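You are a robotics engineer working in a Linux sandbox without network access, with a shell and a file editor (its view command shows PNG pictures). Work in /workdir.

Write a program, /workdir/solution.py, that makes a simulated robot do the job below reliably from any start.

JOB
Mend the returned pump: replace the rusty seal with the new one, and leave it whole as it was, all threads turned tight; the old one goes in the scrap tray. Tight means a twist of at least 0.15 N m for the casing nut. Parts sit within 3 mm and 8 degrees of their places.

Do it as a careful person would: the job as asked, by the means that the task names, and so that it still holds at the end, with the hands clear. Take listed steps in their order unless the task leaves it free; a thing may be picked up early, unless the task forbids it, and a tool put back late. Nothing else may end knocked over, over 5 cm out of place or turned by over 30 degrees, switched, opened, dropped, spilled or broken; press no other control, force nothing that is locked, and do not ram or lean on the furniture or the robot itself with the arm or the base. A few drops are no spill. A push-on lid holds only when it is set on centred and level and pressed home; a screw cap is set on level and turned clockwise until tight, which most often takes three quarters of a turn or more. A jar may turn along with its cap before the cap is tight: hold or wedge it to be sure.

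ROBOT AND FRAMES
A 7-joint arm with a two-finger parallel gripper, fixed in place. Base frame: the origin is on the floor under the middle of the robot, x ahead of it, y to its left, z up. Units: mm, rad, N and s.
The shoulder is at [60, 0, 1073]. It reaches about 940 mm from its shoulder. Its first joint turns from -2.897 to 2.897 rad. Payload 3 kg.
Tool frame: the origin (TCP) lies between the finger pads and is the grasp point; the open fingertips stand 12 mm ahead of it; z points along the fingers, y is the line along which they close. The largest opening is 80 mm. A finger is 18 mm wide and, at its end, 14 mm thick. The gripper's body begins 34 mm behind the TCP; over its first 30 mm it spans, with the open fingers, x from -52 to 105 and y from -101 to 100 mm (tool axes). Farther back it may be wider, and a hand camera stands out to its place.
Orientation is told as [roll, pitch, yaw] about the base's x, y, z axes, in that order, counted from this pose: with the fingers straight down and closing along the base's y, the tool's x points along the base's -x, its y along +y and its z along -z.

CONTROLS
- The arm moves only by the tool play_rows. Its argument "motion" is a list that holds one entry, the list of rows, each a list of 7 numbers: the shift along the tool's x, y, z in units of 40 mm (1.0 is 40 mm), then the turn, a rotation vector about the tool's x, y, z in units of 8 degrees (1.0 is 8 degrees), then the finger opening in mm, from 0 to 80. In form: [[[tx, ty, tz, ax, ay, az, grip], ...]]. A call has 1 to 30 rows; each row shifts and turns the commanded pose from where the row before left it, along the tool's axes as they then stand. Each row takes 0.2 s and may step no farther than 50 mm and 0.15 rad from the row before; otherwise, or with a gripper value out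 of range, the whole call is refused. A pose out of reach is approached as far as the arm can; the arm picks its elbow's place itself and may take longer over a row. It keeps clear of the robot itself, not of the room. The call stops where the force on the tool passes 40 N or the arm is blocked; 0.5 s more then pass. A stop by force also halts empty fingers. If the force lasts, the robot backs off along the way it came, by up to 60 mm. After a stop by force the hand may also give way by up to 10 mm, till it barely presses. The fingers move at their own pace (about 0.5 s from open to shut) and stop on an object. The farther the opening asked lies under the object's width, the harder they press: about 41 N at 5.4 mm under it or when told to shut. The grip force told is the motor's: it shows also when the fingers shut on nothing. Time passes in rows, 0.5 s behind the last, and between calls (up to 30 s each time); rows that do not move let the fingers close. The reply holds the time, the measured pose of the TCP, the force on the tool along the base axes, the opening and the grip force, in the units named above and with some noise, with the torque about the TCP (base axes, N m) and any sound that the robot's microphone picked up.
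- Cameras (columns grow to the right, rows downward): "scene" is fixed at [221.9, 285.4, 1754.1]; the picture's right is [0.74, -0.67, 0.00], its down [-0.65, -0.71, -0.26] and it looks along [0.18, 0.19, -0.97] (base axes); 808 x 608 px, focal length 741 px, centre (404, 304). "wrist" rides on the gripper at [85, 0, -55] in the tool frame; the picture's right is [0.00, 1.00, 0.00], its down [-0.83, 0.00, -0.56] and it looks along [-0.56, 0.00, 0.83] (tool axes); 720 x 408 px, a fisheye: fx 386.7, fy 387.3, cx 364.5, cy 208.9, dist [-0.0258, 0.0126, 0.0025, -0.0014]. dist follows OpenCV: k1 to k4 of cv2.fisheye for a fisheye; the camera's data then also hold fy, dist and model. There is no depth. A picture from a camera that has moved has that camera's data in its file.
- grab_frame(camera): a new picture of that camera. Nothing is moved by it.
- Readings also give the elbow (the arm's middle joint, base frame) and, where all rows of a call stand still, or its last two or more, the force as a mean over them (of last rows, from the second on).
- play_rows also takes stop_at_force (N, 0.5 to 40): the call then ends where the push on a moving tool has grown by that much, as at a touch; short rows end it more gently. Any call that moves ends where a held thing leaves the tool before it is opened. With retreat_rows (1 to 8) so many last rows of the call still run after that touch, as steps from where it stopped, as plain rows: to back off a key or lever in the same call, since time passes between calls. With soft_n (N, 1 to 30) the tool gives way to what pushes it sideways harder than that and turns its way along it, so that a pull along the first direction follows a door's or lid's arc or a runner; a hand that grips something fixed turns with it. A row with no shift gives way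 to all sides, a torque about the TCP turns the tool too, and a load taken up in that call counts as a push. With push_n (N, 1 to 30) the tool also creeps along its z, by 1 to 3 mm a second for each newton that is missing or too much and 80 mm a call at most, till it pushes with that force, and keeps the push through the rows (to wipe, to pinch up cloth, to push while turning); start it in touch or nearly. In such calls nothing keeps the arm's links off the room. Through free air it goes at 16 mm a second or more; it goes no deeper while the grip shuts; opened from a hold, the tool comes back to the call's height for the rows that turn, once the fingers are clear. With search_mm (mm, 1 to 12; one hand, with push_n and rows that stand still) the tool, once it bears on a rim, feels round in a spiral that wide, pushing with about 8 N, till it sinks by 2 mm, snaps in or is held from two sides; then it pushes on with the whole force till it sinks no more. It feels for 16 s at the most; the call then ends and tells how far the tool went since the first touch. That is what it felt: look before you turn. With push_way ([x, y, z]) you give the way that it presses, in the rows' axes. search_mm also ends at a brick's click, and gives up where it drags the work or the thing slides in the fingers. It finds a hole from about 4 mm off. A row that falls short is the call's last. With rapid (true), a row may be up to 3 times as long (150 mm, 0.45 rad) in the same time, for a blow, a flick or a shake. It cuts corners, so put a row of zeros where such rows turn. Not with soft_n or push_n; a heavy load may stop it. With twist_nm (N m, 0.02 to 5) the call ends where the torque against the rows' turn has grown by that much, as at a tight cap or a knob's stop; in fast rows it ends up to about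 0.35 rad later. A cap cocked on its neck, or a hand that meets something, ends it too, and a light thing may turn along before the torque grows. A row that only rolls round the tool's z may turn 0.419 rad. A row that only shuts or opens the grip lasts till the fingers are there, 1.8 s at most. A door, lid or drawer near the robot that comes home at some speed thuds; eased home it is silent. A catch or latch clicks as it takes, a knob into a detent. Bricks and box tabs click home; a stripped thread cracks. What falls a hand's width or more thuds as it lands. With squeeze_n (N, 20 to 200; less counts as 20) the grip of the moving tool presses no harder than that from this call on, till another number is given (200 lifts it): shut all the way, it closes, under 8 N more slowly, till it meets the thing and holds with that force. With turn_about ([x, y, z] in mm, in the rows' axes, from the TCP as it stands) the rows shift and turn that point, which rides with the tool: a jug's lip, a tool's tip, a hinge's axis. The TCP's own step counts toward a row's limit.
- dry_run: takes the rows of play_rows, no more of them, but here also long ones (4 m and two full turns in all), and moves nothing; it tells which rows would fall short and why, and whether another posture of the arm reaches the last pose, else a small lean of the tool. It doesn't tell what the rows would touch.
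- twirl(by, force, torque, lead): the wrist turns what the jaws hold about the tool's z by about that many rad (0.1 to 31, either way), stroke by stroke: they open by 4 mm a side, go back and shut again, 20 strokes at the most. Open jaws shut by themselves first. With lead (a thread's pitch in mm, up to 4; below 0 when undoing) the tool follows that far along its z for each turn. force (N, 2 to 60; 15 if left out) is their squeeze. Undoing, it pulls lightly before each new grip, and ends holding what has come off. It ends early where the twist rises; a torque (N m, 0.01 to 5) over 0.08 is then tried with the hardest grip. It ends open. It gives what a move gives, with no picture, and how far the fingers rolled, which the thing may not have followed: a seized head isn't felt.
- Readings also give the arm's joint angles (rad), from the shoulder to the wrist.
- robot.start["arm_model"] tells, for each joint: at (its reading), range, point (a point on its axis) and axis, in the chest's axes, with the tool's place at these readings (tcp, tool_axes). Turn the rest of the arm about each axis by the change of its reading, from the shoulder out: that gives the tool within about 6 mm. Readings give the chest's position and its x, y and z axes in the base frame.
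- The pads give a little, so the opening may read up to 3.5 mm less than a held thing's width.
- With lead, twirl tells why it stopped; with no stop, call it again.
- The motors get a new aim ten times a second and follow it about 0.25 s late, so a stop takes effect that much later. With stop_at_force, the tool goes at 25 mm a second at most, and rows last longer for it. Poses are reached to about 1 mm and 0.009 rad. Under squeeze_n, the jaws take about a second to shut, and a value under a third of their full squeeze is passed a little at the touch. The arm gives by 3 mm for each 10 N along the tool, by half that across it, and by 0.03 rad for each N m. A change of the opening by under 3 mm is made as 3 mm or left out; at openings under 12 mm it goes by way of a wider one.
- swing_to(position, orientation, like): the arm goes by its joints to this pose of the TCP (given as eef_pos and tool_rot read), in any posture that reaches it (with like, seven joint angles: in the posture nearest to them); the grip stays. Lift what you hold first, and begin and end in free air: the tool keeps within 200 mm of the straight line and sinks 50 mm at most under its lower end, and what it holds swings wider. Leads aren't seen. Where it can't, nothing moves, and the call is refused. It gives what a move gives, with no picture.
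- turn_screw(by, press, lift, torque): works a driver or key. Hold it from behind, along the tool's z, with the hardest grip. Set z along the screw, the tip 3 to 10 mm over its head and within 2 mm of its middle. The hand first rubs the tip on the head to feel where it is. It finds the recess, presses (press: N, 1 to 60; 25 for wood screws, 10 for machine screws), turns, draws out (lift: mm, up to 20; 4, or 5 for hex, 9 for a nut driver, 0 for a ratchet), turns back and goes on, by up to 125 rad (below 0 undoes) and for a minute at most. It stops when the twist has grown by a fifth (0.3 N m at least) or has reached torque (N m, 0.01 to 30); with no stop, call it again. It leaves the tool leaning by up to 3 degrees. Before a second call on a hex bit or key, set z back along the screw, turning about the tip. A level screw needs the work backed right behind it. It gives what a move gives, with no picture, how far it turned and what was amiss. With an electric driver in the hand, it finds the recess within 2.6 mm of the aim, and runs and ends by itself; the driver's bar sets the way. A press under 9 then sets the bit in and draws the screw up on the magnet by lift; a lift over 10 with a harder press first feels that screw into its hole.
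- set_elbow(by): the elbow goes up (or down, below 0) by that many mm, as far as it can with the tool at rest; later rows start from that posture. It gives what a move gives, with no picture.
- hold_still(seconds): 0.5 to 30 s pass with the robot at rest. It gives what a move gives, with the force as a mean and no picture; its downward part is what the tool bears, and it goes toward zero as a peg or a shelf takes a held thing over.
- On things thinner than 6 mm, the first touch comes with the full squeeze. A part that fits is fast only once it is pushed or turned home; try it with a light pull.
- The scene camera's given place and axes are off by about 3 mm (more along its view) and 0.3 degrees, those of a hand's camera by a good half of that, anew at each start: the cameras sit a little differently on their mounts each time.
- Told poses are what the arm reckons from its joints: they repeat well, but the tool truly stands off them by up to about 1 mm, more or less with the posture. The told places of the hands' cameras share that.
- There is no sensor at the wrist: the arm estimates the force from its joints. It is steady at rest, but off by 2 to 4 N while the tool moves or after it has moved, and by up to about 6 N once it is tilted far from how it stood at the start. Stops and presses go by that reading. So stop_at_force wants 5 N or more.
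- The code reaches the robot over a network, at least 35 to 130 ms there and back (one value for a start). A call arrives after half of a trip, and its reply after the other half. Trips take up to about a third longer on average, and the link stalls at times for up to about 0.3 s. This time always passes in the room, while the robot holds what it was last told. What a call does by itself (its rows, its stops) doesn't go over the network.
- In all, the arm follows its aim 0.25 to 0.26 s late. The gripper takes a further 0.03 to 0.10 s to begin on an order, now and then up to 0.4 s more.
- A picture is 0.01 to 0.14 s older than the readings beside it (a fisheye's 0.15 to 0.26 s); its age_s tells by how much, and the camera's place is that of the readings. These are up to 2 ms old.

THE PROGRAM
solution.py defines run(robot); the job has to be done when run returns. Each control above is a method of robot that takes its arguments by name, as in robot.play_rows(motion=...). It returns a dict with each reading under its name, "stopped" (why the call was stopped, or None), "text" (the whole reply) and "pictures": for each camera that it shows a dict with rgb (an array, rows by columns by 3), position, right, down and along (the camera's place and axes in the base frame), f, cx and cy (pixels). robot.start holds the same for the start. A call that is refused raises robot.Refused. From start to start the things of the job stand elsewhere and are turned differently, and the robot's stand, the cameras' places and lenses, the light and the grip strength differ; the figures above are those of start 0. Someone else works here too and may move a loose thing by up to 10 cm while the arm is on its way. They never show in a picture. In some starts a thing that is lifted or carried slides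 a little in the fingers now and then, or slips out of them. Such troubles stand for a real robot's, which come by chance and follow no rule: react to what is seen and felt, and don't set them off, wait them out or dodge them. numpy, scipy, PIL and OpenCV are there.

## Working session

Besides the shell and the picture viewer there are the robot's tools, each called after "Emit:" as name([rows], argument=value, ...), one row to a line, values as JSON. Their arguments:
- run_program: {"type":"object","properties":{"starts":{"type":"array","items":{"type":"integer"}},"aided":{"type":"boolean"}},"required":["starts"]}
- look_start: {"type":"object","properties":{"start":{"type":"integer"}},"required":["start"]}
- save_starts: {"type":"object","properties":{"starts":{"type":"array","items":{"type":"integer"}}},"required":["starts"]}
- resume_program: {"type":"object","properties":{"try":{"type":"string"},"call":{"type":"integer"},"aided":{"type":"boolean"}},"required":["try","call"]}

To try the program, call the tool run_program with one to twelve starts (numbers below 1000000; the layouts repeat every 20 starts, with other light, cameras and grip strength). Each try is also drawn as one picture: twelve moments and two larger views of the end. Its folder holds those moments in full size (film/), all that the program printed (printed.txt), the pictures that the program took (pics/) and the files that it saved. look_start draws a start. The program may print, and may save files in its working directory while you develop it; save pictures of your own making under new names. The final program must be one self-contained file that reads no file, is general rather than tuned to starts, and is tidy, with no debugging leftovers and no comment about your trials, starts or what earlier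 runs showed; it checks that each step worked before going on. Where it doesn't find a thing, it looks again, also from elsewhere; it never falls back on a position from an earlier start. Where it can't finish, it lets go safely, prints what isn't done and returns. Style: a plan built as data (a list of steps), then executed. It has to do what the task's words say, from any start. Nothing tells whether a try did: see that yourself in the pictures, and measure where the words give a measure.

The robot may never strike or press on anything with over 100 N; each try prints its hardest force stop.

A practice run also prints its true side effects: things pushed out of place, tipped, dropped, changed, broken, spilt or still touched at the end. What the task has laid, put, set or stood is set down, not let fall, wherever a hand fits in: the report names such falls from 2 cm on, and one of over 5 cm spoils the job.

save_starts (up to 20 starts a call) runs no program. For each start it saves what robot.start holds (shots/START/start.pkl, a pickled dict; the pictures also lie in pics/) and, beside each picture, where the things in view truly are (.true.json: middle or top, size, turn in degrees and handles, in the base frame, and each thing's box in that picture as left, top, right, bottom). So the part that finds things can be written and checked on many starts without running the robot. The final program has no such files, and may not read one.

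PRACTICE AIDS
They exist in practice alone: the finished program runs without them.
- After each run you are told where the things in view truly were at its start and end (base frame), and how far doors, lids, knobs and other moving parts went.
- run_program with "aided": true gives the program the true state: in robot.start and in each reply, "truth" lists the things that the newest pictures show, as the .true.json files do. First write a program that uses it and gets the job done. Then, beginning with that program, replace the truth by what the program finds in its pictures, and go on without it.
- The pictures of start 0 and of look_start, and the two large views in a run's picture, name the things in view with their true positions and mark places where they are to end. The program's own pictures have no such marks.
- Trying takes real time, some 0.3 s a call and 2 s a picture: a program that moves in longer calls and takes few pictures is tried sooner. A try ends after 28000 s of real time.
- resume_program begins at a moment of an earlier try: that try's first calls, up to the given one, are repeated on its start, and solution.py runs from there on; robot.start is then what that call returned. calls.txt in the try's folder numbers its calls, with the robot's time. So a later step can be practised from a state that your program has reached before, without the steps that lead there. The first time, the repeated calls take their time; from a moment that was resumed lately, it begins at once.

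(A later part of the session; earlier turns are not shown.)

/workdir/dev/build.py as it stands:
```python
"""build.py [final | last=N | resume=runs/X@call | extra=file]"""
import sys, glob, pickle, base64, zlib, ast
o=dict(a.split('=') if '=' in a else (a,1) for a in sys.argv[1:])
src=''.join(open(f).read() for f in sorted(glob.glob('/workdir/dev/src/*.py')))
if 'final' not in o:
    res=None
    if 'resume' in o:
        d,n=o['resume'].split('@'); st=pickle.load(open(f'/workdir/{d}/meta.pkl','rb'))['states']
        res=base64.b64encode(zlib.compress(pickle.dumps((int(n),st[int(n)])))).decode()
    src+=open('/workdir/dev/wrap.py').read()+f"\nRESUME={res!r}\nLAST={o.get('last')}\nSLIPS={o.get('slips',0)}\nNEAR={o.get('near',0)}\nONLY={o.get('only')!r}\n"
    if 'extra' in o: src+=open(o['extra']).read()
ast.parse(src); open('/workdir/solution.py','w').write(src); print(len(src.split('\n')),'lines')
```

Emit:
run_program(starts=[81,94,91,77,504,83], aided=true)

```text
start 81: the program ran to its end; ended at 1602 s after 764 calls; force stops 0; side effects: none; picture: runs/047_start81/film.png
truly, at the start (base frame, mm): new seal middle [269.0, 499.0, 747.0], turned 99.0 degrees; casing cover middle [390.0, 404.0, 862.0], turned -45.0 degrees; casing nut middle [416.0, 430.0, 883.0], turned -45.0 degrees; casing nut middle [335.0, 409.0, 883.0], turned -45.0 degrees; casing nut middle [394.0, 350.0, 883.0], turned -45.0 degrees; scrap top [601.0, 333.0, 744.0], turned -45.0 degrees; returned pump middle [382.0, 396.0, 818.0], turned -45.0 degrees; scrap tray middle [601.0, 333.0, 754.0], turned -45.0 degrees
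truly, at the end (base frame, mm): casing cover middle [389.0, 404.0, 862.0], turned -46.0 degrees; casing nut middle [416.0, 429.0, 883.0], turned 114.0 degrees; casing nut middle [335.0, 410.0, 883.0], turned 136.0 degrees; casing nut middle [392.0, 350.0, 883.0], turned -161.0 degrees; rusty seal middle [601.0, 332.0, 751.0], turned -75.0 degrees; scrap top [601.0, 333.0, 744.0], turned -45.0 degrees; returned pump middle [381.0, 396.0, 818.0], turned -46.0 degrees; scrap tray middle [601.0, 333.0, 754.0], turned -45.0 degrees; seal change leaflet middle [525.0, 672.0, 873.0], turned -50.0 degrees
fit_on_shaft new seal: the new seal does not go on
The pump has its new seal and is closed tight.
nut 1 0.15:1 0.15:1 0.18:1 0.18:1 0.22:0 0.22:0
nut 2 0.15:0 0.15:0 0.18:0 0.18:-1 0.22:-1 0.22:-1
nut 3 0.15:0 0.15:0 0.18:0 0.18:0 0.22:0 0.22:0

start 94: the program ran to its end; ended at 1682 s after 840 calls; force stops 1, the hardest at 40 N; side effects: none; picture: runs/047_start94/film.png
truly, at the start (base frame, mm): new seal middle [427.0, 752.0, 747.0], turned -132.0 degrees; casing cover middle [425.0, 510.0, 862.0], turned -45.0 degrees; casing nut middle [451.0, 536.0, 883.0], turned -45.0 degrees; casing nut middle [371.0, 514.0, 883.0], turned -45.0 degrees; casing nut middle [430.0, 456.0, 883.0], turned -45.0 degrees; scrap top [489.0, 650.0, 744.0], turned -20.0 degrees; returned pump middle [417.0, 502.0, 818.0], turned -45.0 degrees; scrap tray middle [489.0, 650.0, 754.0], turned -20.0 degrees
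truly, at the end (base frame, mm): casing cover middle [425.0, 510.0, 862.0], turned -47.0 degrees; casing nut middle [452.0, 534.0, 883.0], turned -136.0 degrees; casing nut middle [371.0, 516.0, 883.0], turned 25.0 degrees; casing nut middle [427.0, 455.0, 883.0], turned -170.0 degrees; rusty seal middle [484.0, 638.0, 751.0], turned 93.0 degrees; scrap top [489.0, 650.0, 744.0], turned -20.0 degrees; returned pump middle [416.0, 502.0, 818.0], turned -47.0 degrees; scrap tray middle [489.0, 650.0, 754.0], turned -20.0 degrees; seal change leaflet middle [647.0, 808.0, 873.0], turned -45.0 degrees
take_off impeller: the part slipped out of the fingers
scrap rusty seal: the part slipped out of the fingers
The pump has its new seal and is closed tight.
nut 1 0.15:-1 0.15:-1 0.18:-1 0.18:-1 0.22:-1 0.22:-1
nut 2 0.15:0 0.15:0 0.18:0 0.18:0 0.22:0 0.22:0
nut 3 0.15:0 0.15:0 0.18:0 0.18:0 0.22:0 0.22:0

start 91: the program ran to its end; ended at 1529 s after 723 calls; force stops 0; side effects: none; picture: runs/047_start91/film.png
truly, at the start (base frame, mm): new seal middle [405.0, 229.0, 747.0], turned -159.0 degrees; casing cover middle [355.0, 369.0, 862.0], turned -45.0 degrees; casing nut middle [380.0, 395.0, 883.0], turned -45.0 degrees; casing nut middle [300.0, 373.0, 883.0], turned -45.0 degrees; casing nut middle [359.0, 314.0, 883.0], turned -45.0 degrees; scrap top [566.0, 297.0, 744.0], turned -45.0 degrees; returned pump middle [346.0, 361.0, 818.0], turned -45.0 degrees
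truly, at the end (base frame, mm): casing cover middle [354.0, 368.0, 862.0], turned -44.0 degrees; casing nut middle [380.0, 395.0, 883.0], turned -36.0 degrees; casing nut middle [300.0, 372.0, 883.0], turned 12.0 degrees; casing nut middle [360.0, 314.0, 883.0], turned 147.0 degrees; rusty seal middle [566.0, 298.0, 751.0], turned -90.0 degrees; scrap top [566.0, 297.0, 744.0], turned -45.0 degrees; returned pump middle [347.0, 360.0, 818.0], turned -44.0 degrees; scrap tray middle [566.0, 297.0, 754.0], turned -45.0 degrees; seal change leaflet middle [394.0, 652.0, 873.0], turned -34.0 degrees
The pump has its new seal and is closed tight.
nut 1 0.15:0 0.15:0 0.18:0 0.18:0 0.22:0 0.22:0
nut 2 0.15:-1 0.15:-1 0.18:-1 0.18:-2(slid) 0.22:-2 0.22:-2
nut 3 0.15:0 0.15:0 0.18:-1 0.18:-1 0.22:-1 0.22:-1

start 77: the program ran to its end; ended at 1723 s after 865 calls; force stops 0; side effects: none; picture: runs/047_start77/film.png
truly, at the start (base frame, mm): new seal middle [312.0, 441.0, 747.0], turned -79.0 degrees; casing cover middle [461.0, 404.0, 862.0], turned -45.0 degrees; casing nut middle [486.0, 430.0, 883.0], turned -45.0 degrees; casing nut middle [406.0, 409.0, 883.0], turned -45.0 degrees; casing nut middle [465.0, 350.0, 883.0], turned -45.0 degrees; scrap top [672.0, 333.0, 744.0], turned -45.0 degrees; returned pump middle [452.0, 396.0, 818.0], turned -45.0 degrees
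truly, at the end (base frame, mm): casing cover middle [461.0, 405.0, 862.0], turned -45.0 degrees; casing nut middle [487.0, 431.0, 883.0], turned -176.0 degrees; casing nut middle [406.0, 410.0, 883.0], turned -89.0 degrees; casing nut middle [465.0, 350.0, 883.0], turned -108.0 degrees; rusty seal middle [673.0, 333.0, 751.0], turned -89.0 degrees; scrap top [672.0, 333.0, 744.0], turned -45.0 degrees; returned pump middle [453.0, 397.0, 818.0], turned -45.0 degrees; scrap tray middle [672.0, 333.0, 754.0], turned -45.0 degrees; seal change leaflet middle [509.0, 669.0, 873.0], turned -40.0 degrees
screw_on nut 1: the part slipped out of the fingers
screw_on nut 3: the part slipped out of the fingers
screw_on nut 3: the nut 3 has shifted in the fingers
The pump has its new seal and is closed tight.
nut 1 0.15:0 0.15:0 0.18:0 0.18:-1 0.22:-1 0.22:-1
nut 2 0.15:0 0.15:1 0.18:2 0.18:1 0.22:1 0.22:1
nut 3 0.15:0 0.15:0 0.18:0 0.18:0 0.22:0 0.22:0

start 504: the program ran to its end; ended at 1547 s after 712 calls; force stops 0; side effects: none; picture: runs/047_start504/film.png
truly, at the start (base frame, mm): new seal middle [332.0, 614.0, 747.0], turned -94.0 degrees; casing cover middle [390.0, 475.0, 862.0], turned -45.0 degrees; casing nut middle [416.0, 501.0, 883.0], turned -45.0 degrees; casing nut middle [335.0, 479.0, 883.0], turned -45.0 degrees; casing nut middle [394.0, 420.0, 883.0], turned -45.0 degrees; scrap top [601.0, 403.0, 744.0], turned -45.0 degrees; returned pump middle [382.0, 467.0, 818.0], turned -45.0 degrees
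truly, at the end (base frame, mm): casing cover middle [391.0, 475.0, 862.0], turned -45.0 degrees; casing nut middle [416.0, 501.0, 883.0], turned -174.0 degrees; casing nut middle [336.0, 479.0, 883.0], turned 54.0 degrees; casing nut middle [395.0, 420.0, 883.0], turned 180.0 degrees; rusty seal middle [602.0, 404.0, 751.0], turned -89.0 degrees; scrap top [601.0, 403.0, 744.0], turned -45.0 degrees; returned pump middle [383.0, 467.0, 818.0], turned -45.0 degrees; scrap tray middle [601.0, 403.0, 754.0], turned -45.0 degrees; seal change leaflet middle [624.0, 769.0, 873.0], turned -53.0 degrees
take_off nut 2: the part slipped out of the fingers
The pump has its new seal and is closed tight.
nut 1 0.15:0 0.15:0 0.18:0 0.18:1 0.22:0 0.22:0
nut 2 0.15:1 0.15:3 0.18:2 0.18:2 0.22:4 0.22:1
nut 3 0.15:0 0.15:0 0.18:0 0.18:0 0.22:0 0.22:0

start 83: the program ran to its end; ended at 1480 s after 680 calls; force stops 0; side effects: none; picture: runs/047_start83/film.png
truly, at the start (base frame, mm): new seal middle [326.0, 397.0, 747.0], turned 131.0 degrees; casing cover middle [461.0, 404.0, 862.0], turned -45.0 degrees; casing nut middle [486.0, 430.0, 883.0], turned -45.0 degrees; casing nut middle [406.0, 408.0, 883.0], turned -45.0 degrees; casing nut middle [465.0, 350.0, 883.0], turned -45.0 degrees; scrap top [672.0, 332.0, 744.0], turned -45.0 degrees; returned pump middle [453.0, 396.0, 818.0], turned -45.0 degrees; scrap tray middle [672.0, 332.0, 754.0], turned -45.0 degrees
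truly, at the end (base frame, mm): casing cover middle [461.0, 405.0, 862.0], turned -47.0 degrees; casing nut middle [488.0, 430.0, 883.0], turned -169.0 degrees; casing nut middle [407.0, 411.0, 883.0], turned 158.0 degrees; casing nut middle [463.0, 350.0, 883.0], turned -164.0 degrees; rusty seal middle [672.0, 333.0, 751.0], turned -90.0 degrees; scrap top [672.0, 332.0, 744.0], turned -45.0 degrees; returned pump middle [453.0, 397.0, 818.0], turned -47.0 degrees; scrap tray middle [672.0, 332.0, 754.0], turned -45.0 degrees; seal change leaflet middle [625.0, 720.0, 873.0], turned -37.0 degrees
The pump has its new seal and is closed tight.
nut 1 0.15:0 0.15:0 0.18:0 0.18:0 0.22:0 0.22:-1
nut 2 0.15:1 0.15:1 0.18:1 0.18:1 0.22:0 0.22:0
nut 3 0.15:1 0.15:1 0.18:1 0.18:1 0.22:0 0.22:0
```

```bash
cd /workdir && python3 dev/build.py final && awk 'length>120' solution.py | head; python3 dev/unused.py; wc -l solution.py; grep -n "truth\|open(\|pickle\|imwrite\|\.save" solution.py | head; cp solution.py dev/solution_final_b.py; rm -rf dev/src_final_b; cp -r dev/src dev/src_final_b
```

```text
1787 lines
unused def run
bench 29; red 17; other 10; brass 5; blue 15; grey 6; rust 2; dull 4; silver 2; white 2; 
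[]
1786 solution.py
```

```bash
cd /workdir && sed -n 1,140p solution.py
```

```text
"""Replace the rusty shaft seal of the returned pump and close the pump up again.

The pump, the parts and the tray are found by colour and then measured by fitting
their outlines to pictures from the hand's camera. Lengths are in mm, angles in rad.
"""
from contextlib import suppress
from copy import copy
from dataclasses import dataclass, field, replace
from functools import cached_property
from itertools import combinations, product

import cv2
import numpy as np
from scipy import ndimage
from scipy.spatial.transform import Rotation

X, Y, UP = np.eye(3)
FINGERS_DOWN = np.diag([-1.0, 1.0, -1.0])
YAWS = np.arange(24) * np.pi / 12
BENCH = 740.0
SHOULDER = np.array([60.0, 0.0, 1073.0])


class Trouble(Exception):
    """A step did not work out."""


class Missing(Trouble):
    """A search has not found its thing."""


# ----------------------------------------------------------------- geometry

def turn(vector):
    return Rotation.from_rotvec(vector).as_matrix()


def turn_of(matrix):
    return Rotation.from_matrix(matrix).as_rotvec()


def spin(yaw):
    return turn(UP * yaw)


def heading(yaw):
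    return np.array([np.cos(yaw), np.sin(yaw), 0.0])


def bearing(vector):
    return float(np.arctan2(vector[1], vector[0]))


def nearest_angle(angle, near, period=2 * np.pi):
    return angle + period * round((near - angle) / period)


def at_height(point, z):
    return np.array([point[0], point[1], z], float)


def apart(a, b):
    """The level distance between two points."""
    return float(np.hypot(a[0] - b[0], a[1] - b[1]))


def swing_between(a, b):
    """The shortest turn that takes the unit vector a to the unit vector b."""
    axis = np.cross(a, b)
    sine = np.linalg.norm(axis)
    if sine < 1e-9:
        return np.eye(3) if a @ b > 0 else turn([np.pi, 0.0, 0.0])
    return turn(axis / sine * np.arctan2(sine, a @ b))


@dataclass
class Pose:
    p: np.ndarray
    R: np.ndarray = field(default_factory=lambda: np.eye(3))

    def __matmul__(self, other):
        return Pose(self.p + self.R @ other.p, self.R @ other.R)

    def inverse(self):
        return Pose(-self.R.T @ self.p, self.R.T)

    def carry(self, points):
        return np.asarray(points, float) @ self.R.T + self.p

    def shifted(self, by):
        return Pose(self.p + by, self.R)

    @property
    def axis(self):
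        return self.R[:, 2]

    @property
    def yaw(self):
        return bearing(self.R[:, 0])

    @property
    def tilt(self):
        return float(np.arccos(np.clip(self.axis[2], -1.0, 1.0)))


def alike(a, b):
    return np.linalg.norm(a.p - b.p) < 15 and np.linalg.norm(turn_of(a.R.T @ b.R)) < 0.3


def at_least(pose, z):
    return Pose(at_height(pose.p, max(pose.p[2], z)), pose.R)


@dataclass(frozen=True)
class Box:
    low: tuple
    high: tuple

    @property
    def points(self):
        return np.array(list(product(*zip(self.low, self.high))), float)

    @property
    def skin(self):
        """Points all over the faces."""
        grid = np.array(list(product(*(np.linspace(low, high, int((high - low) / 11) + 2)
                                       for low, high in zip(self.low, self.high)))))
        return grid[np.any((grid == self.low) | (grid == self.high), axis=1)]

    def hides(self, eye, points):
        way = points - eye + 1e-9
        first, second = (np.array(self.low) - eye) / way, (np.array(self.high) - eye) / way
        enter, leave = np.minimum(first, second).max(axis=-1), np.maximum(first, second).min(axis=-1)
        return (enter < leave) & (enter < 1) & (leave > 0)


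@dataclass(frozen=True)
class Drum:
    """An upright cylinder. Its top rim, sides and bottom rim each show as a step in a mix of
    red, green and blue (inside minus outside), as any step, or not at all.
```

Emit:
run_program(starts=[1110,1211,1312,1413,1514,1615,1716,1817,1918,2019])

```text
start 1110: the program ran to its end; ended at 1322 s after 687 calls; force stops 0; side effects: none; picture: runs/048_start1110/film.png
truly, at the start (base frame, mm): new seal middle [441.0, 515.0, 747.0], turned -131.0 degrees; casing cover middle [567.0, 439.0, 862.0], turned -45.0 degrees; casing nut middle [593.0, 465.0, 883.0], turned -45.0 degrees; casing nut middle [512.0, 444.0, 883.0], turned -45.0 degrees; casing nut middle [571.0, 385.0, 883.0], turned -45.0 degrees; scrap top [778.0, 368.0, 744.0], turned -45.0 degrees
truly, at the end (base frame, mm): casing cover middle [566.0, 440.0, 862.0], turned -47.0 degrees; casing nut middle [593.0, 465.0, 883.0], turned -55.0 degrees; casing nut middle [512.0, 446.0, 883.0], turned -38.0 degrees; casing nut middle [569.0, 385.0, 883.0], turned -90.0 degrees; rusty seal middle [770.0, 359.0, 751.0], turned -105.0 degrees; scrap top [778.0, 368.0, 744.0], turned -45.0 degrees; returned pump middle [558.0, 432.0, 818.0], turned -47.0 degrees; scrap tray middle [778.0, 368.0, 754.0], turned -45.0 degrees; seal change leaflet middle [635.0, 708.0, 873.0], turned -29.0 degrees
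take_off nut 2: the part slipped out of the fingers
The pump has its new seal and is closed tight.

start 1211: the program ran to its end; ended at 1430 s after 770 calls; force stops 0; side effects: none; picture: runs/048_start1211/film.png
truly, at the start (base frame, mm): new seal middle [405.0, 229.0, 747.0], turned -159.0 degrees; casing cover middle [354.0, 369.0, 862.0], turned -45.0 degrees; casing nut middle [380.0, 395.0, 883.0], turned -45.0 degrees; casing nut middle [300.0, 373.0, 883.0], turned -45.0 degrees; casing nut middle [359.0, 314.0, 883.0], turned -45.0 degrees; scrap top [566.0, 297.0, 744.0], turned -45.0 degrees; returned pump middle [346.0, 361.0, 818.0], turned -45.0 degrees; seal change leaflet middle [394.0, 652.0, 873.0], turned -34.0 degrees; scrap tray middle [566.0, 297.0, 754.0], turned -45.0 degrees
truly, at the end (base frame, mm): casing cover middle [355.0, 369.0, 862.0], turned -44.0 degrees; casing nut middle [380.0, 396.0, 883.0], turned -106.0 degrees; casing nut middle [301.0, 372.0, 883.0], turned 64.0 degrees; casing nut middle [361.0, 315.0, 883.0], turned 145.0 degrees; rusty seal middle [566.0, 298.0, 751.0], turned -89.0 degrees; scrap top [566.0, 297.0, 744.0], turned -45.0 degrees; returned pump middle [347.0, 361.0, 818.0], turned -44.0 degrees; scrap tray middle [566.0, 297.0, 754.0], turned -45.0 degrees; seal change leaflet middle [394.0, 652.0, 873.0], turned -34.0 degrees
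screw_on nut 1: the part slipped out of the fingers
screw_on nut 2: the part slipped out of the fingers
The pump has its new seal and is closed tight.

start 1312: the program ran to its end; ended at 1356 s after 686 calls; force stops 1, the hardest at 40 N; side effects: none; picture: runs/048_start1312/film.png
truly, at the start (base frame, mm): new seal middle [244.0, 513.0, 747.0], turned -158.0 degrees; casing cover middle [355.0, 439.0, 862.0], turned -45.0 degrees; casing nut middle [380.0, 465.0, 883.0], turned -45.0 degrees; casing nut middle [300.0, 444.0, 883.0], turned -45.0 degrees; casing nut middle [359.0, 385.0, 883.0], turned -45.0 degrees; scrap top [566.0, 368.0, 744.0], turned -45.0 degrees; returned pump middle [346.0, 431.0, 818.0], turned -45.0 degrees; scrap tray middle [566.0, 368.0, 754.0], turned -45.0 degrees
truly, at the end (base frame, mm): casing cover middle [354.0, 439.0, 862.0], turned -44.0 degrees; casing nut middle [379.0, 465.0, 883.0], turned 179.0 degrees; casing nut middle [300.0, 442.0, 883.0], turned 164.0 degrees; casing nut middle [360.0, 384.0, 883.0], turned -146.0 degrees; rusty seal middle [566.0, 369.0, 751.0], turned -88.0 degrees; scrap top [566.0, 368.0, 744.0], turned -45.0 degrees; returned pump middle [346.0, 431.0, 818.0], turned -44.0 degrees; scrap tray middle [566.0, 368.0, 754.0], turned -45.0 degrees
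fit_on_shaft clip: the jaws shut to 12.4 mm instead of 18 mm
The pump has its new seal and is closed tight.

start 1413: the program ran to its end; ended at 1311 s after 651 calls; force stops 0; side effects: none; picture: runs/048_start1413/film.png
truly, at the start (base frame, mm): new seal middle [444.0, 552.0, 747.0], turned 53.0 degrees; casing cover middle [425.0, 369.0, 862.0], turned -45.0 degrees; casing nut middle [451.0, 395.0, 883.0], turned -45.0 degrees; casing nut middle [371.0, 373.0, 883.0], turned -45.0 degrees; casing nut middle [429.0, 314.0, 883.0], turned -45.0 degrees; scrap top [636.0, 297.0, 744.0], turned -45.0 degrees; returned pump middle [417.0, 361.0, 818.0], turned -45.0 degrees
truly, at the end (base frame, mm): casing cover middle [425.0, 369.0, 862.0], turned -45.0 degrees; casing nut middle [451.0, 395.0, 883.0], turned 127.0 degrees; casing nut middle [370.0, 375.0, 883.0], turned 114.0 degrees; casing nut middle [428.0, 315.0, 883.0], turned -114.0 degrees; rusty seal middle [637.0, 297.0, 751.0], turned -89.0 degrees; scrap top [636.0, 297.0, 744.0], turned -45.0 degrees; returned pump middle [416.0, 361.0, 818.0], turned -46.0 degrees; scrap tray middle [636.0, 297.0, 754.0], turned -45.0 degrees; seal change leaflet middle [667.0, 597.0, 873.0], turned -28.0 degrees
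screw_on nut 3: the jaws shut to 11.8 mm instead of 22 mm
The pump has its new seal and is closed tight.

start 1514: the program ran to its end; ended at 1400 s after 699 calls; force stops 0; side effects: none; picture: runs/048_start1514/film.png
truly, at the start (base frame, mm): new seal middle [427.0, 752.0, 747.0], turned -132.0 degrees; casing cover middle [425.0, 510.0, 862.0], turned -45.0 degrees; casing nut middle [451.0, 536.0, 883.0], turned -45.0 degrees; casing nut middle [371.0, 514.0, 883.0], turned -45.0 degrees; casing nut middle [430.0, 456.0, 883.0], turned -45.0 degrees; scrap top [489.0, 650.0, 744.0], turned -20.0 degrees
truly, at the end (base frame, mm): casing cover middle [425.0, 511.0, 862.0], turned -46.0 degrees; casing nut middle [451.0, 536.0, 883.0], turned -127.0 degrees; casing nut middle [370.0, 516.0, 883.0], turned 18.0 degrees; casing nut middle [428.0, 456.0, 883.0], turned -158.0 degrees; rusty seal middle [470.0, 644.0, 751.0], turned 76.0 degrees; scrap top [489.0, 650.0, 744.0], turned -20.0 degrees; returned pump middle [416.0, 503.0, 818.0], turned -46.0 degrees; scrap tray middle [489.0, 650.0, 754.0], turned -20.0 degrees
The pump has its new seal and is closed tight.

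start 1615: the program ran to its end; ended at 1317 s after 686 calls; force stops 0; side effects: none; picture: runs/048_start1615/film.png
truly, at the start (base frame, mm): new seal middle [598.0, 331.0, 747.0], turned -11.0 degrees; casing cover middle [531.0, 404.0, 862.0], turned -45.0 degrees; casing nut middle [557.0, 430.0, 883.0], turned -45.0 degrees; casing nut middle [477.0, 408.0, 883.0], turned -45.0 degrees; casing nut middle [536.0, 350.0, 883.0], turned -45.0 degrees; scrap top [742.0, 332.0, 744.0], turned -45.0 degrees; returned pump middle [523.0, 396.0, 818.0], turned -45.0 degrees
truly, at the end (base frame, mm): casing cover middle [533.0, 404.0, 862.0], turned -46.0 degrees; casing nut middle [559.0, 430.0, 883.0], turned -29.0 degrees; casing nut middle [478.0, 410.0, 883.0], turned 6.0 degrees; casing nut middle [536.0, 350.0, 883.0], turned -172.0 degrees; rusty seal middle [743.0, 331.0, 751.0], turned -73.0 degrees; scrap top [742.0, 332.0, 744.0], turned -45.0 degrees; returned pump middle [524.0, 396.0, 818.0], turned -46.0 degrees; scrap tray middle [742.0, 332.0, 754.0], turned -45.0 degrees
fit_on_shaft new seal: the jaws shut to 11.9 mm instead of 25 mm
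The pump has its new seal and is closed tight.

start 1716: the program ran to its end; ended at 1239 s after 600 calls; force stops 0; side effects: none; picture: runs/048_start1716/film.png
truly, at the start (base frame, mm): new seal middle [625.0, 346.0, 747.0], turned -123.0 degrees; casing cover middle [461.0, 404.0, 862.0], turned -45.0 degrees; casing nut middle [486.0, 430.0, 883.0], turned -45.0 degrees; casing nut middle [406.0, 409.0, 883.0], turned -45.0 degrees; casing nut middle [465.0, 350.0, 883.0], turned -45.0 degrees; scrap top [534.0, 539.0, 744.0], turned 30.0 degrees
truly, at the end (base frame, mm): casing cover middle [461.0, 405.0, 862.0], turned -45.0 degrees; casing nut middle [487.0, 430.0, 883.0], turned -153.0 degrees; casing nut middle [407.0, 409.0, 883.0], turned 1.0 degrees; casing nut middle [465.0, 350.0, 883.0], turned -139.0 degrees; rusty seal middle [535.0, 540.0, 751.0], turned -30.0 degrees; scrap top [534.0, 539.0, 744.0], turned 30.0 degrees; returned pump middle [453.0, 397.0, 818.0], turned -45.0 degrees; scrap tray middle [534.0, 539.0, 754.0], turned 30.0 degrees; seal change leaflet middle [681.0, 666.0, 873.0], turned -46.0 degrees
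The pump has its new seal and is closed tight.

start 1817: the program ran to its end; ended at 5566 s after 2790 calls; force stops 0; side effects: none; picture: runs/048_start1817/film.png
truly, at the start (base frame, mm): new seal middle [312.0, 441.0, 747.0], turned -79.0 degrees; casing cover middle [461.0, 404.0, 862.0], turned -45.0 degrees; casing nut middle [486.0, 430.0, 883.0], turned -45.0 degrees; casing nut middle [406.0, 409.0, 883.0], turned -45.0 degrees; casing nut middle [465.0, 350.0, 883.0], turned -45.0 degrees; scrap top [672.0, 333.0, 744.0], turned -45.0 degrees; returned pump middle [452.0, 396.0, 818.0], turned -45.0 degrees; scrap tray middle [672.0, 333.0, 754.0], turned -45.0 degrees
truly, at the end (base frame, mm): new seal middle [453.0, 397.0, 838.0], turned -80.0 degrees; vaned impeller middle [453.0, 397.0, 850.0], turned -41.0 degrees; casing cover middle [233.0, 565.0, 772.0], turned -39.0 degrees; impeller clip middle [453.0, 397.0, 862.0], turned -45.0 degrees; casing nut middle [375.0, 531.0, 747.0], turned -4.0 degrees; casing nut middle [283.0, 408.0, 751.0], turned -97.0 degrees; casing nut middle [513.0, 256.0, 747.0], turned 116.0 degrees; rusty seal middle [674.0, 334.0, 751.0], turned -91.0 degrees; returned pump middle [453.0, 397.0, 818.0], turned -45.0 degrees; seal change leaflet middle [509.0, 669.0, 873.0], turned -40.0 degrees
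take_off nut 2: the part slipped out of the fingers
take_off cover: the part slipped out of the fingers
take_off impeller: the part slipped out of the fingers
take_off impeller: the jaws shut to 36.7 mm instead of 56 mm
fit_cover cover: the part slipped out of the fingers
fit_cover cover: the cover does not go on
fit_cover cover: the cover does not go on
fit_cover cover: the cover does not go on
fit_cover cover: the cover does not go on
fit_cover cover: the cover does not go on
fit_cover cover: the cover does not go on
fit_cover cover: the cover does not go on
fit_cover cover: the cover does not go on
fit_cover cover: the cover does not go on
Not done: fit_cover cover; screw_on nut 1; screw_on nut 2; screw_on nut 3; tighten nut 1; tighten nut 2; tighten nut 3; tighten nut 1; tighten nut 2; tighten nut 3; withdraw

start 1918: the program ran to its end; ended at 1333 s after 691 calls; force stops 0; side effects: none; picture: runs/048_start1918/film.png
truly, at the start (base frame, mm): new seal middle [594.0, 559.0, 747.0], turned -13.0 degrees; casing cover middle [425.0, 510.0, 862.0], turned -45.0 degrees; casing nut middle [451.0, 536.0, 883.0], turned -45.0 degrees; casing nut middle [371.0, 515.0, 883.0], turned -45.0 degrees; casing nut middle [429.0, 456.0, 883.0], turned -45.0 degrees; scrap top [636.0, 439.0, 744.0], turned -45.0 degrees; returned pump middle [417.0, 502.0, 818.0], turned -45.0 degrees
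truly, at the end (base frame, mm): casing cover middle [426.0, 511.0, 862.0], turned -44.0 degrees; casing nut middle [452.0, 537.0, 883.0], turned 132.0 degrees; casing nut middle [371.0, 515.0, 883.0], turned 145.0 degrees; casing nut middle [430.0, 456.0, 883.0], turned -162.0 degrees; rusty seal middle [637.0, 440.0, 751.0], turned -89.0 degrees; scrap top [636.0, 439.0, 744.0], turned -45.0 degrees; returned pump middle [418.0, 503.0, 818.0], turned -45.0 degrees; scrap tray middle [636.0, 439.0, 754.0], turned -45.0 degrees
screw_on nut 2: the jaws shut to 12.2 mm instead of 22 mm
The pump has its new seal and is closed tight.

start 2019: the program ran to its end; ended at 1297 s after 673 calls; force stops 0; side effects: none; picture: runs/048_start2019/film.png
truly, at the start (base frame, mm): new seal middle [238.0, 534.0, 747.0], turned 18.0 degrees; casing cover middle [425.0, 439.0, 862.0], turned -45.0 degrees; casing nut middle [451.0, 465.0, 883.0], turned -45.0 degrees; casing nut middle [371.0, 444.0, 883.0], turned -45.0 degrees; casing nut middle [430.0, 385.0, 883.0], turned -45.0 degrees; scrap top [636.0, 368.0, 744.0], turned -45.0 degrees; returned pump middle [417.0, 431.0, 818.0], turned -45.0 degrees
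truly, at the end (base frame, mm): casing cover middle [426.0, 439.0, 862.0], turned -44.0 degrees; casing nut middle [451.0, 465.0, 883.0], turned 168.0 degrees; casing nut middle [371.0, 442.0, 883.0], turned -7.0 degrees; casing nut middle [431.0, 384.0, 883.0], turned -171.0 degrees; rusty seal middle [637.0, 369.0, 751.0], turned -89.0 degrees; scrap top [636.0, 368.0, 744.0], turned -45.0 degrees; returned pump middle [418.0, 431.0, 818.0], turned -44.0 degrees; scrap tray middle [636.0, 368.0, 754.0], turned -45.0 degrees; seal change leaflet middle [532.0, 711.0, 873.0], turned -29.0 degrees
The pump has its new seal and is closed tight.
```

View /workdir/runs/048_start1817/film.png

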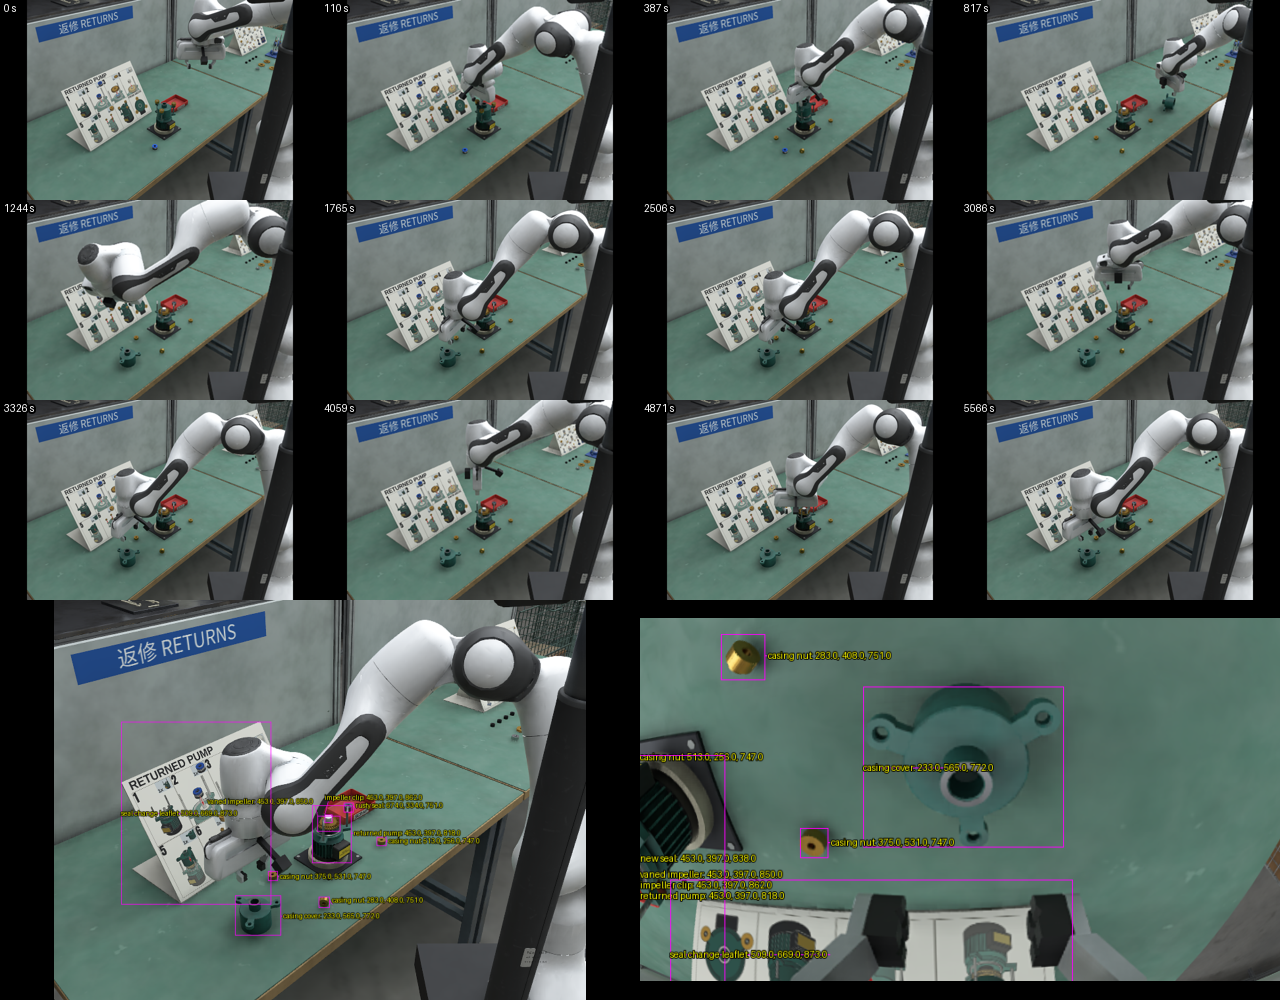

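```bash
cd /workdir; ls runs/048_start1817 | head; ls runs/048_start1817/pics | wc -l; ls dev/src; wc -l dev/src/*; cat dev/rawview.py; sed -n 1,5p runs/048_start1817/calls.txt | cut -c1-400
```

```text
calls.txt
film
film.png
pics
printed.txt
solution.py
740
a_head.py
b_vision.py
c_models.py
d_map.py
e_arm.py
f_look.py
g_handle.py
h_job.py
i_plan.py
  112 dev/src/a_head.py
  316 dev/src/b_vision.py
  153 dev/src/c_models.py
  243 dev/src/d_map.py
  177 dev/src/e_arm.py
  270 dev/src/f_look.py
  195 dev/src/g_handle.py
  276 dev/src/h_job.py
   44 dev/src/i_plan.py
 1786 total
from util import *
run=sys.argv[1]; ns=[int(a) for a in sys.argv[2].split(',')]; cols=int(sys.argv[3]) if len(sys.argv)>3 else 4
w=1600//cols
ims=[cv2.resize(cv2.imread(glob.glob(f'/workdir/runs/{run}/pics/{n:03d}_*.png')[0]),(w,w*408//720),interpolation=cv2.INTER_AREA) for n in ns]
sheet(ims,cols,'o.png',[str(n) for n in ns])
1 0.1 s dry_run
2 2.2 s play_rows
3 3.3 s hold_still
4 3.4 s grab_frame
5 3.4 s dry_run
```

```bash
cd /workdir && cat dev/src/h_job.py dev/src/i_plan.py
```

```text
# ------------------------------------------------------------------- repair

FINGERTIP, DEEPEST, SEATED = 12.3, STUD_TIP - 42, 1.4
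HEAVIEST = 13.0             # N; a greater load is the pump itself
PITCH, THREAD, STROKE = 1.0, 6.0, 4.7
RISE = PITCH * STROKE / (2 * np.pi)
SNUG, TIGHT = 0.06, 0.2     # N m
WRIST_HIGH, WRIST_LOW = 1.5, -3.1
PROBES = [np.zeros(3), *(0.8 * heading(k * np.pi / 3) for k in (0, 2, 4, 1, 3, 5))]


class Job(Handler):
    """The steps of the repair. Each goes by where its part is, so that it can be tried again after a mishap."""

    def fetch(self, part, upright=True):
        """Get a part into the hand from wherever it is. To have it upright and centred in the upright hand,
        it is set down and taken anew as often as that needs."""
        for _ in range(24):
            if part.place == "lost":
                self.find(part)
            elif part.place == "loose":
                self.pick_up(part)
            elif part.place == "pump" and part.kind is NUT:
                self.unscrew(part)
            elif part.place == "pump":
                self.pull_off(part)
            elif upright and (part.pose.tilt < np.pi - 0.08 or apart(part.pose.p, np.zeros(3)) > 3.0):
                self.park()
            else:
                return
        raise Trouble(f"the {part.name} cannot be taken as it has to be")

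    def take_off(self, part):
        """Take a part off the pump and lay it aside."""
        if part.place == "pump" or apart(part.middle, self.pump.p) < 100:
            self.fetch(part, upright=False)
            self.park()

    def scrap(self, part):
        """Take a part off the pump and put it into the tray. If it fell in, it is set down anew where a hand fits."""
        self.find_tray()
        if part.place != "loose" or not self.in_tray(part) or self.grasp_for(part):
            self.fetch(part, upright=False)
            self.set_down([self.floor_at(self.tray.carry((x, y, 0)))
                           for x, y in product((0, 15, -15, 30, -30), (0, 12, -12))])
            self.find_tray()
            self.find(part)
        if not self.in_tray(part):
            raise Trouble(f"the {part.name} is not in the tray")

    def in_tray(self, part):
        return over(self.tray, np.subtract(TRAY_SIZE, 15), part.middle) and part.middle[2] < self.level + TRAY_RIM

    def locate(self, part, yaw):
        """Measure where a part sits on the pump; returns its height over its seat."""
        shot = self.view_pump(yaw)
        self.measure_pump(shot)
        height = self.height_on_pump(part, shot)
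        if height is None and part.pose is not None:
            part.place = "lost"
            raise Trouble(f"the {part.name} is not on the pump")
        height = 0.0 if height is None or height < SEATED else height
        part.pose = part.seat(self.pump).shifted(height * UP)
        return height

    def check_seated(self, part, yaw):
        if self.locate(part, yaw) > 0:
            raise Trouble(f"the {part.name} does not sit on its seat")

    def pull_off(self, part):
        kind, arm = part.kind, self.arm
        yaw = self.stud_yaw(0.0 if kind is COVER else np.pi)
        self.locate(part, yaw)
        arm.jaws(opening_for(kind.width + 2.0 * (kind is IMPELLER)))
        hand = hand_pose(part.pose.p + kind.grip * UP, nearest_angle(self.pump.yaw, yaw, np.pi / 3))
        hand = at_least(hand, self.level + DEEPEST)
        arm.reach(at_least(hand.shifted(25 * UP), self.level + STUD_TIP + 22))
        self.come_down(hand, (18, 6, 0))
        idle = arm.lifting_force
        self.take(part, part.pose, kind.width)
        arm.nudge(-14.0, step=2.0)
        if not arm.go(at_least(hand, self.cruise), step=10.0) or idle - arm.lifting_force > HEAVIEST:
            arm.go(hand, step=3.0)
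            self.release("pump")
            raise Trouble(f"the {part.name} does not come off")

    def hand_for(self, pose, yaw):
        """The hand pose, at about this yaw, that gives the held part a pose."""
        held, upright = self.held.pose, hand_pose(pose.p, yaw).R
        if self.held.kind is COVER:
            return min((Pose(pose.p, spin(bearing(way)) @ pose.R) @ held.inverse() for way in STUD_WAYS),
                       key=lambda hand: abs(nearest_angle(hand_yaw(hand) - yaw, 0.0)))
        frame = swing_between(upright @ held.axis, pose.axis) @ upright
        return Pose(pose.p - frame @ held.p, frame)

    def line_up(self, part, yaw, entry):
        """Bring the held part over its seat and measure both; returns the hand's pose at the seat."""
        arm = self.arm
        above = self.hand_for(part.seat(self.pump), yaw)
        arm.travel(Pose(at_height(above.p, self.cruise), above.R), self.cruise)
        arm.reach(at_least(above.shifted((entry + 25) * UP), self.level + STUD_TIP + 30))
        shot = arm.look()
        self.measure_held(shot)
        if part.kind is not COVER:
            self.measure_pump(shot)
        seat = part.seat(self.pump)
        if part.kind is NUT:
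            stud = seat.shifted(-NUT.seat * UP)
            stud, _ = best_placed([shot], STUD, stud, disc(2.5, 0.25))
            stud, met = fit([shot], STUD, stud, (1, 1, 0, 0, 0, 0), reaches=(2, 1.5, 1.5))
            seat = stud.shifted(NUT.seat * UP) if met > 0.4 else seat
        return self.hand_for(seat, yaw)

    def thread(self, hand, entry):
        """Feel the held part onto the tip of its shaft or studs, which it meets entry mm over the hand's goal."""
        self.come_down(hand, (entry + 16, entry + 8))
        for offset in PROBES:
            self.come_down(hand.shifted(offset), (entry + 3,))
            if self.push_to(hand.p[2] + entry - 5.0, 10.0) < 2.0:
                return
            self.arm.nudge(-3.5, step=4.0)
        raise Trouble(f"the {self.held.name} does not go on")

    def push_to(self, z, force):
        """Push down until the hand is at this height or bears this force; returns what is left to go."""
        arm, idle = self.arm, self.arm.lifting_force
        arm.nudge(arm.pose.p[2] - z, step=1.3, stop_at_force=force)
        for _ in range(12):
            left, spare = arm.pose.p[2] - z, force - (arm.lifting_force - idle)
            if left < 0.6 or spare < 3:
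                break
            arm.nudge(min(left + 0.5, GIVE * spare), step=1.5)
        left = arm.pose.p[2] - z
        arm.nudge(arm.aim.p[2] - arm.pose.p[2], step=3.0)
        return left

    def press_home(self, part, force):
        """Press on a fitted part with the fingertips; tells by how much it stands too high."""
        arm = self.arm
        top = part.seat(self.pump).p + (part.kind.height + FINGERTIP) * UP
        hand = hand_pose(top, self.stud_yaw(np.pi))
        arm.travel(at_least(hand, self.level + SHAFT_TIP + 28), self.cruise)
        arm.jaws(13.0 if part.kind is not CLIP else 4.0)
        self.come_down(hand, (8,))
        return self.push_to(top[2] - 1.5, force) - 1.5

    def fit_on_shaft(self, part):
        kind, yaw = part.kind, self.stud_yaw(np.pi)
        entry, force = SHAFT_TIP - kind.seat, 16.0 if kind is IMPELLER else 30.0
        self.fetch(part)
        hand = self.line_up(part, yaw, entry)
        self.thread(hand, entry)
        self.push_to(max(hand.p[2], self.level + DEEPEST), force)
        self.release("pump")
        if self.press_home(part, force) > 2.0:
            raise Trouble(f"the {part.name} is not home")
        self.check_seated(part, yaw)

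    def fit_cover(self, part):
        yaw, entry = self.stud_yaw(0.0), STUD_TIP - COVER.seat - COVER_EARS
        if part.place == "loose":
            self.measure_pump(self.view_pump(yaw))
        self.fetch(part)
        hand = self.line_up(part, yaw, entry)
        self.thread(hand, entry)
        if self.push_to(hand.p[2] - 1.0, 18.0) > 2.5:
            raise Trouble("the cover does not go down over the studs")
        self.release("pump")
        self.check_seated(part, yaw)

    def wound_yaw(self, wrist):
        """The hand's yaw over the pump with the last joint at about this angle."""
        return bearing(self.pump.p - SHOULDER) - wrist

    def wind_wrist(self, angle):
        self.arm.play(self.arm.roll(angle - self.arm.wrist, self.arm.opening))

    def stroke(self, point, angle):
        """Centre the open hand on a nut, turn the nut once, let go and turn back."""
        arm, opening = self.arm, opening_for(NUT.width)
        rows = (arm.rows_to(hand_pose(point, hand_yaw(arm.aim))) + arm.still(SHUT) + arm.roll(angle, SHUT)
                + arm.still(opening) + arm.roll(-angle, opening))
        if not arm.play(rows):
            raise Trouble("the hand was stopped while it turned a nut")

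    def comes_free(self):
        """Pull lightly at the gripped nut, and leave it lifted if it follows."""
        before = self.arm.pose.p[2]
        self.arm.nudge(-3.0, step=3.5)
        if self.arm.pose.p[2] - before > 1.7:
            return True
        self.arm.nudge(3.0, step=3.5)
        return False

    def reach_nut(self, part, wrist):
        """Put the open jaws around a nut on its stud, with the wrist wound up; returns its height over its seat."""
        arm = self.arm
        height = self.locate(part, self.wound_yaw(wrist))
        grip = part.pose.p + NUT.grip * UP
        arm.jaws(opening_for(NUT.width))
        arm.reach(hand_pose(at_height(grip, self.cruise), hand_yaw(arm.aim)))
        self.wind_wrist(wrist)
        self.come_down(hand_pose(grip, hand_yaw(arm.aim)), (22, 8, 0))
        return height

    def twist(self, part, torque):
        """Turn the nut between the jaws until it bears this torque."""
        for _ in range(3):
            self.arm.call("twirl", by=4.0, lead=PITCH, force=30, torque=torque)
            if "twist" in (self.arm.state["stopped"] or ""):
                return
        raise Trouble(f"the {part.name} does not get tight")

    def unscrew(self, part):
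        arm, opening = self.arm, opening_for(NUT.width)
        height = self.reach_nut(part, WRIST_HIGH)
        seat = part.seat(self.pump)
        while height + RISE < THREAD:
            self.stroke(seat.p + (NUT.grip + height + RISE / 2) * UP, -STROKE)
            height += RISE
        height = max(height, THREAD)
        for _ in range(8):
            arm.go(hand_pose(seat.p + (NUT.grip + height) * UP, hand_yaw(arm.aim)))
            arm.jaws(SHUT)
            arm.play(arm.roll(-STROKE, SHUT))
            held = arm.pose.inverse() @ seat.shifted(height * UP)
            if self.comes_free():
                self.take(part, arm.pose @ held, NUT.width)
                arm.go(arm.aim.shifted(16 * UP), step=4.0)
                return
            arm.play(arm.still(opening) + arm.roll(STROKE, opening))
        raise Trouble(f"the {part.name} does not come off")

    def screw_on(self, part):
        """Set a nut on its stud and run it down until it touches the cover."""
        arm, yaw, entry = self.arm, self.wound_yaw(WRIST_LOW), STUD_TIP - NUT.seat
        self.fetch(part)
        hand = self.line_up(part, yaw, entry)
        self.thread(hand, entry)
        self.push_to(hand.p[2] + THREAD - 1.0, 7.0)
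        self.release("pump")
        self.wind_wrist(WRIST_LOW)
        grip = at_height(arm.aim.p, self.level + NUT.seat + NUT.grip)
        for height in np.arange(THREAD - RISE, 0.0, -RISE):
            self.stroke(grip + height * UP, STROKE)
        self.twist(part, SNUG)
        self.check_seated(part, yaw)

    def tighten(self, part):
        """Turn a nut tight, keep turning slowly with sliding pads so that it settles, and check its torque."""
        arm = self.arm
        if part.place != "pump":
            self.screw_on(part)
        self.reach_nut(part, WRIST_LOW)
        self.twist(part, TIGHT)
        arm.play(arm.still(SHUT) + arm.roll(1.2, SHUT, rate=0.05) + arm.still(opening_for(NUT.width)), squeeze_n=30)
        self.twist(part, TIGHT)

    def recover(self):
        """After a mishap, note what the hand has lost, get it into free air and lay aside what it holds."""
        arm = self.arm
        if self.held is not None and arm.least_width is None:
            part, self.held = self.held, None
            part.place, part.pose = "lost", arm.pose @ part.pose
        if self.held is None and arm.opening < arm.width:
            arm.jaws(opening_for(arm.width))
        arm.rise(self.cruise)
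        if self.held is not None:
            part = self.held
            self.park()
            part.place = "lost"

    def withdraw(self):
        self.arm.rise(OVERLOOK)


# --------------------------------------------------------------------- plan

NUTS = ("nut 1", "nut 2", "nut 3")
PLAN = [
    ("survey",),
    *(("take_off", part) for part in (*NUTS, "cover", "clip", "impeller")),
    ("scrap", "rusty seal"),
    *(("fit_on_shaft", part) for part in ("new seal", "impeller", "clip")),
    ("fit_cover", "cover"),
    *(("screw_on", nut) for nut in NUTS),
    *(("tighten", nut) for nut in 2 * NUTS),    # twice around, as tightening one nut eases the others
    ("withdraw",),
]
ATTEMPTS, SEARCHES = 10, 2


def carry_out(job, step):
    """Try a step until it works; tells whether it did."""
    action, *names = step
    troubles = []
    while len(troubles) < ATTEMPTS and sum(isinstance(trouble, Missing) for trouble in troubles) < SEARCHES:
        try:
            if troubles:
                job.recover()
            if names:
                job.find_missing()
            getattr(job, action)(*(job.parts[name] for name in names))
            return True
        except (Trouble, job.robot.Refused) as trouble:
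            print(f"{' '.join(step)}: {trouble}")
            troubles.append(trouble)
    return False


def run(robot):
    job = Job(robot)
    for index, step in enumerate(PLAN):
        if not carry_out(job, step):
            carry_out(job, ("recover",))
            print("Not done:", "; ".join(" ".join(step) for step in PLAN[index:]))
            return
    print("The pump has its new seal and is closed tight.")
```

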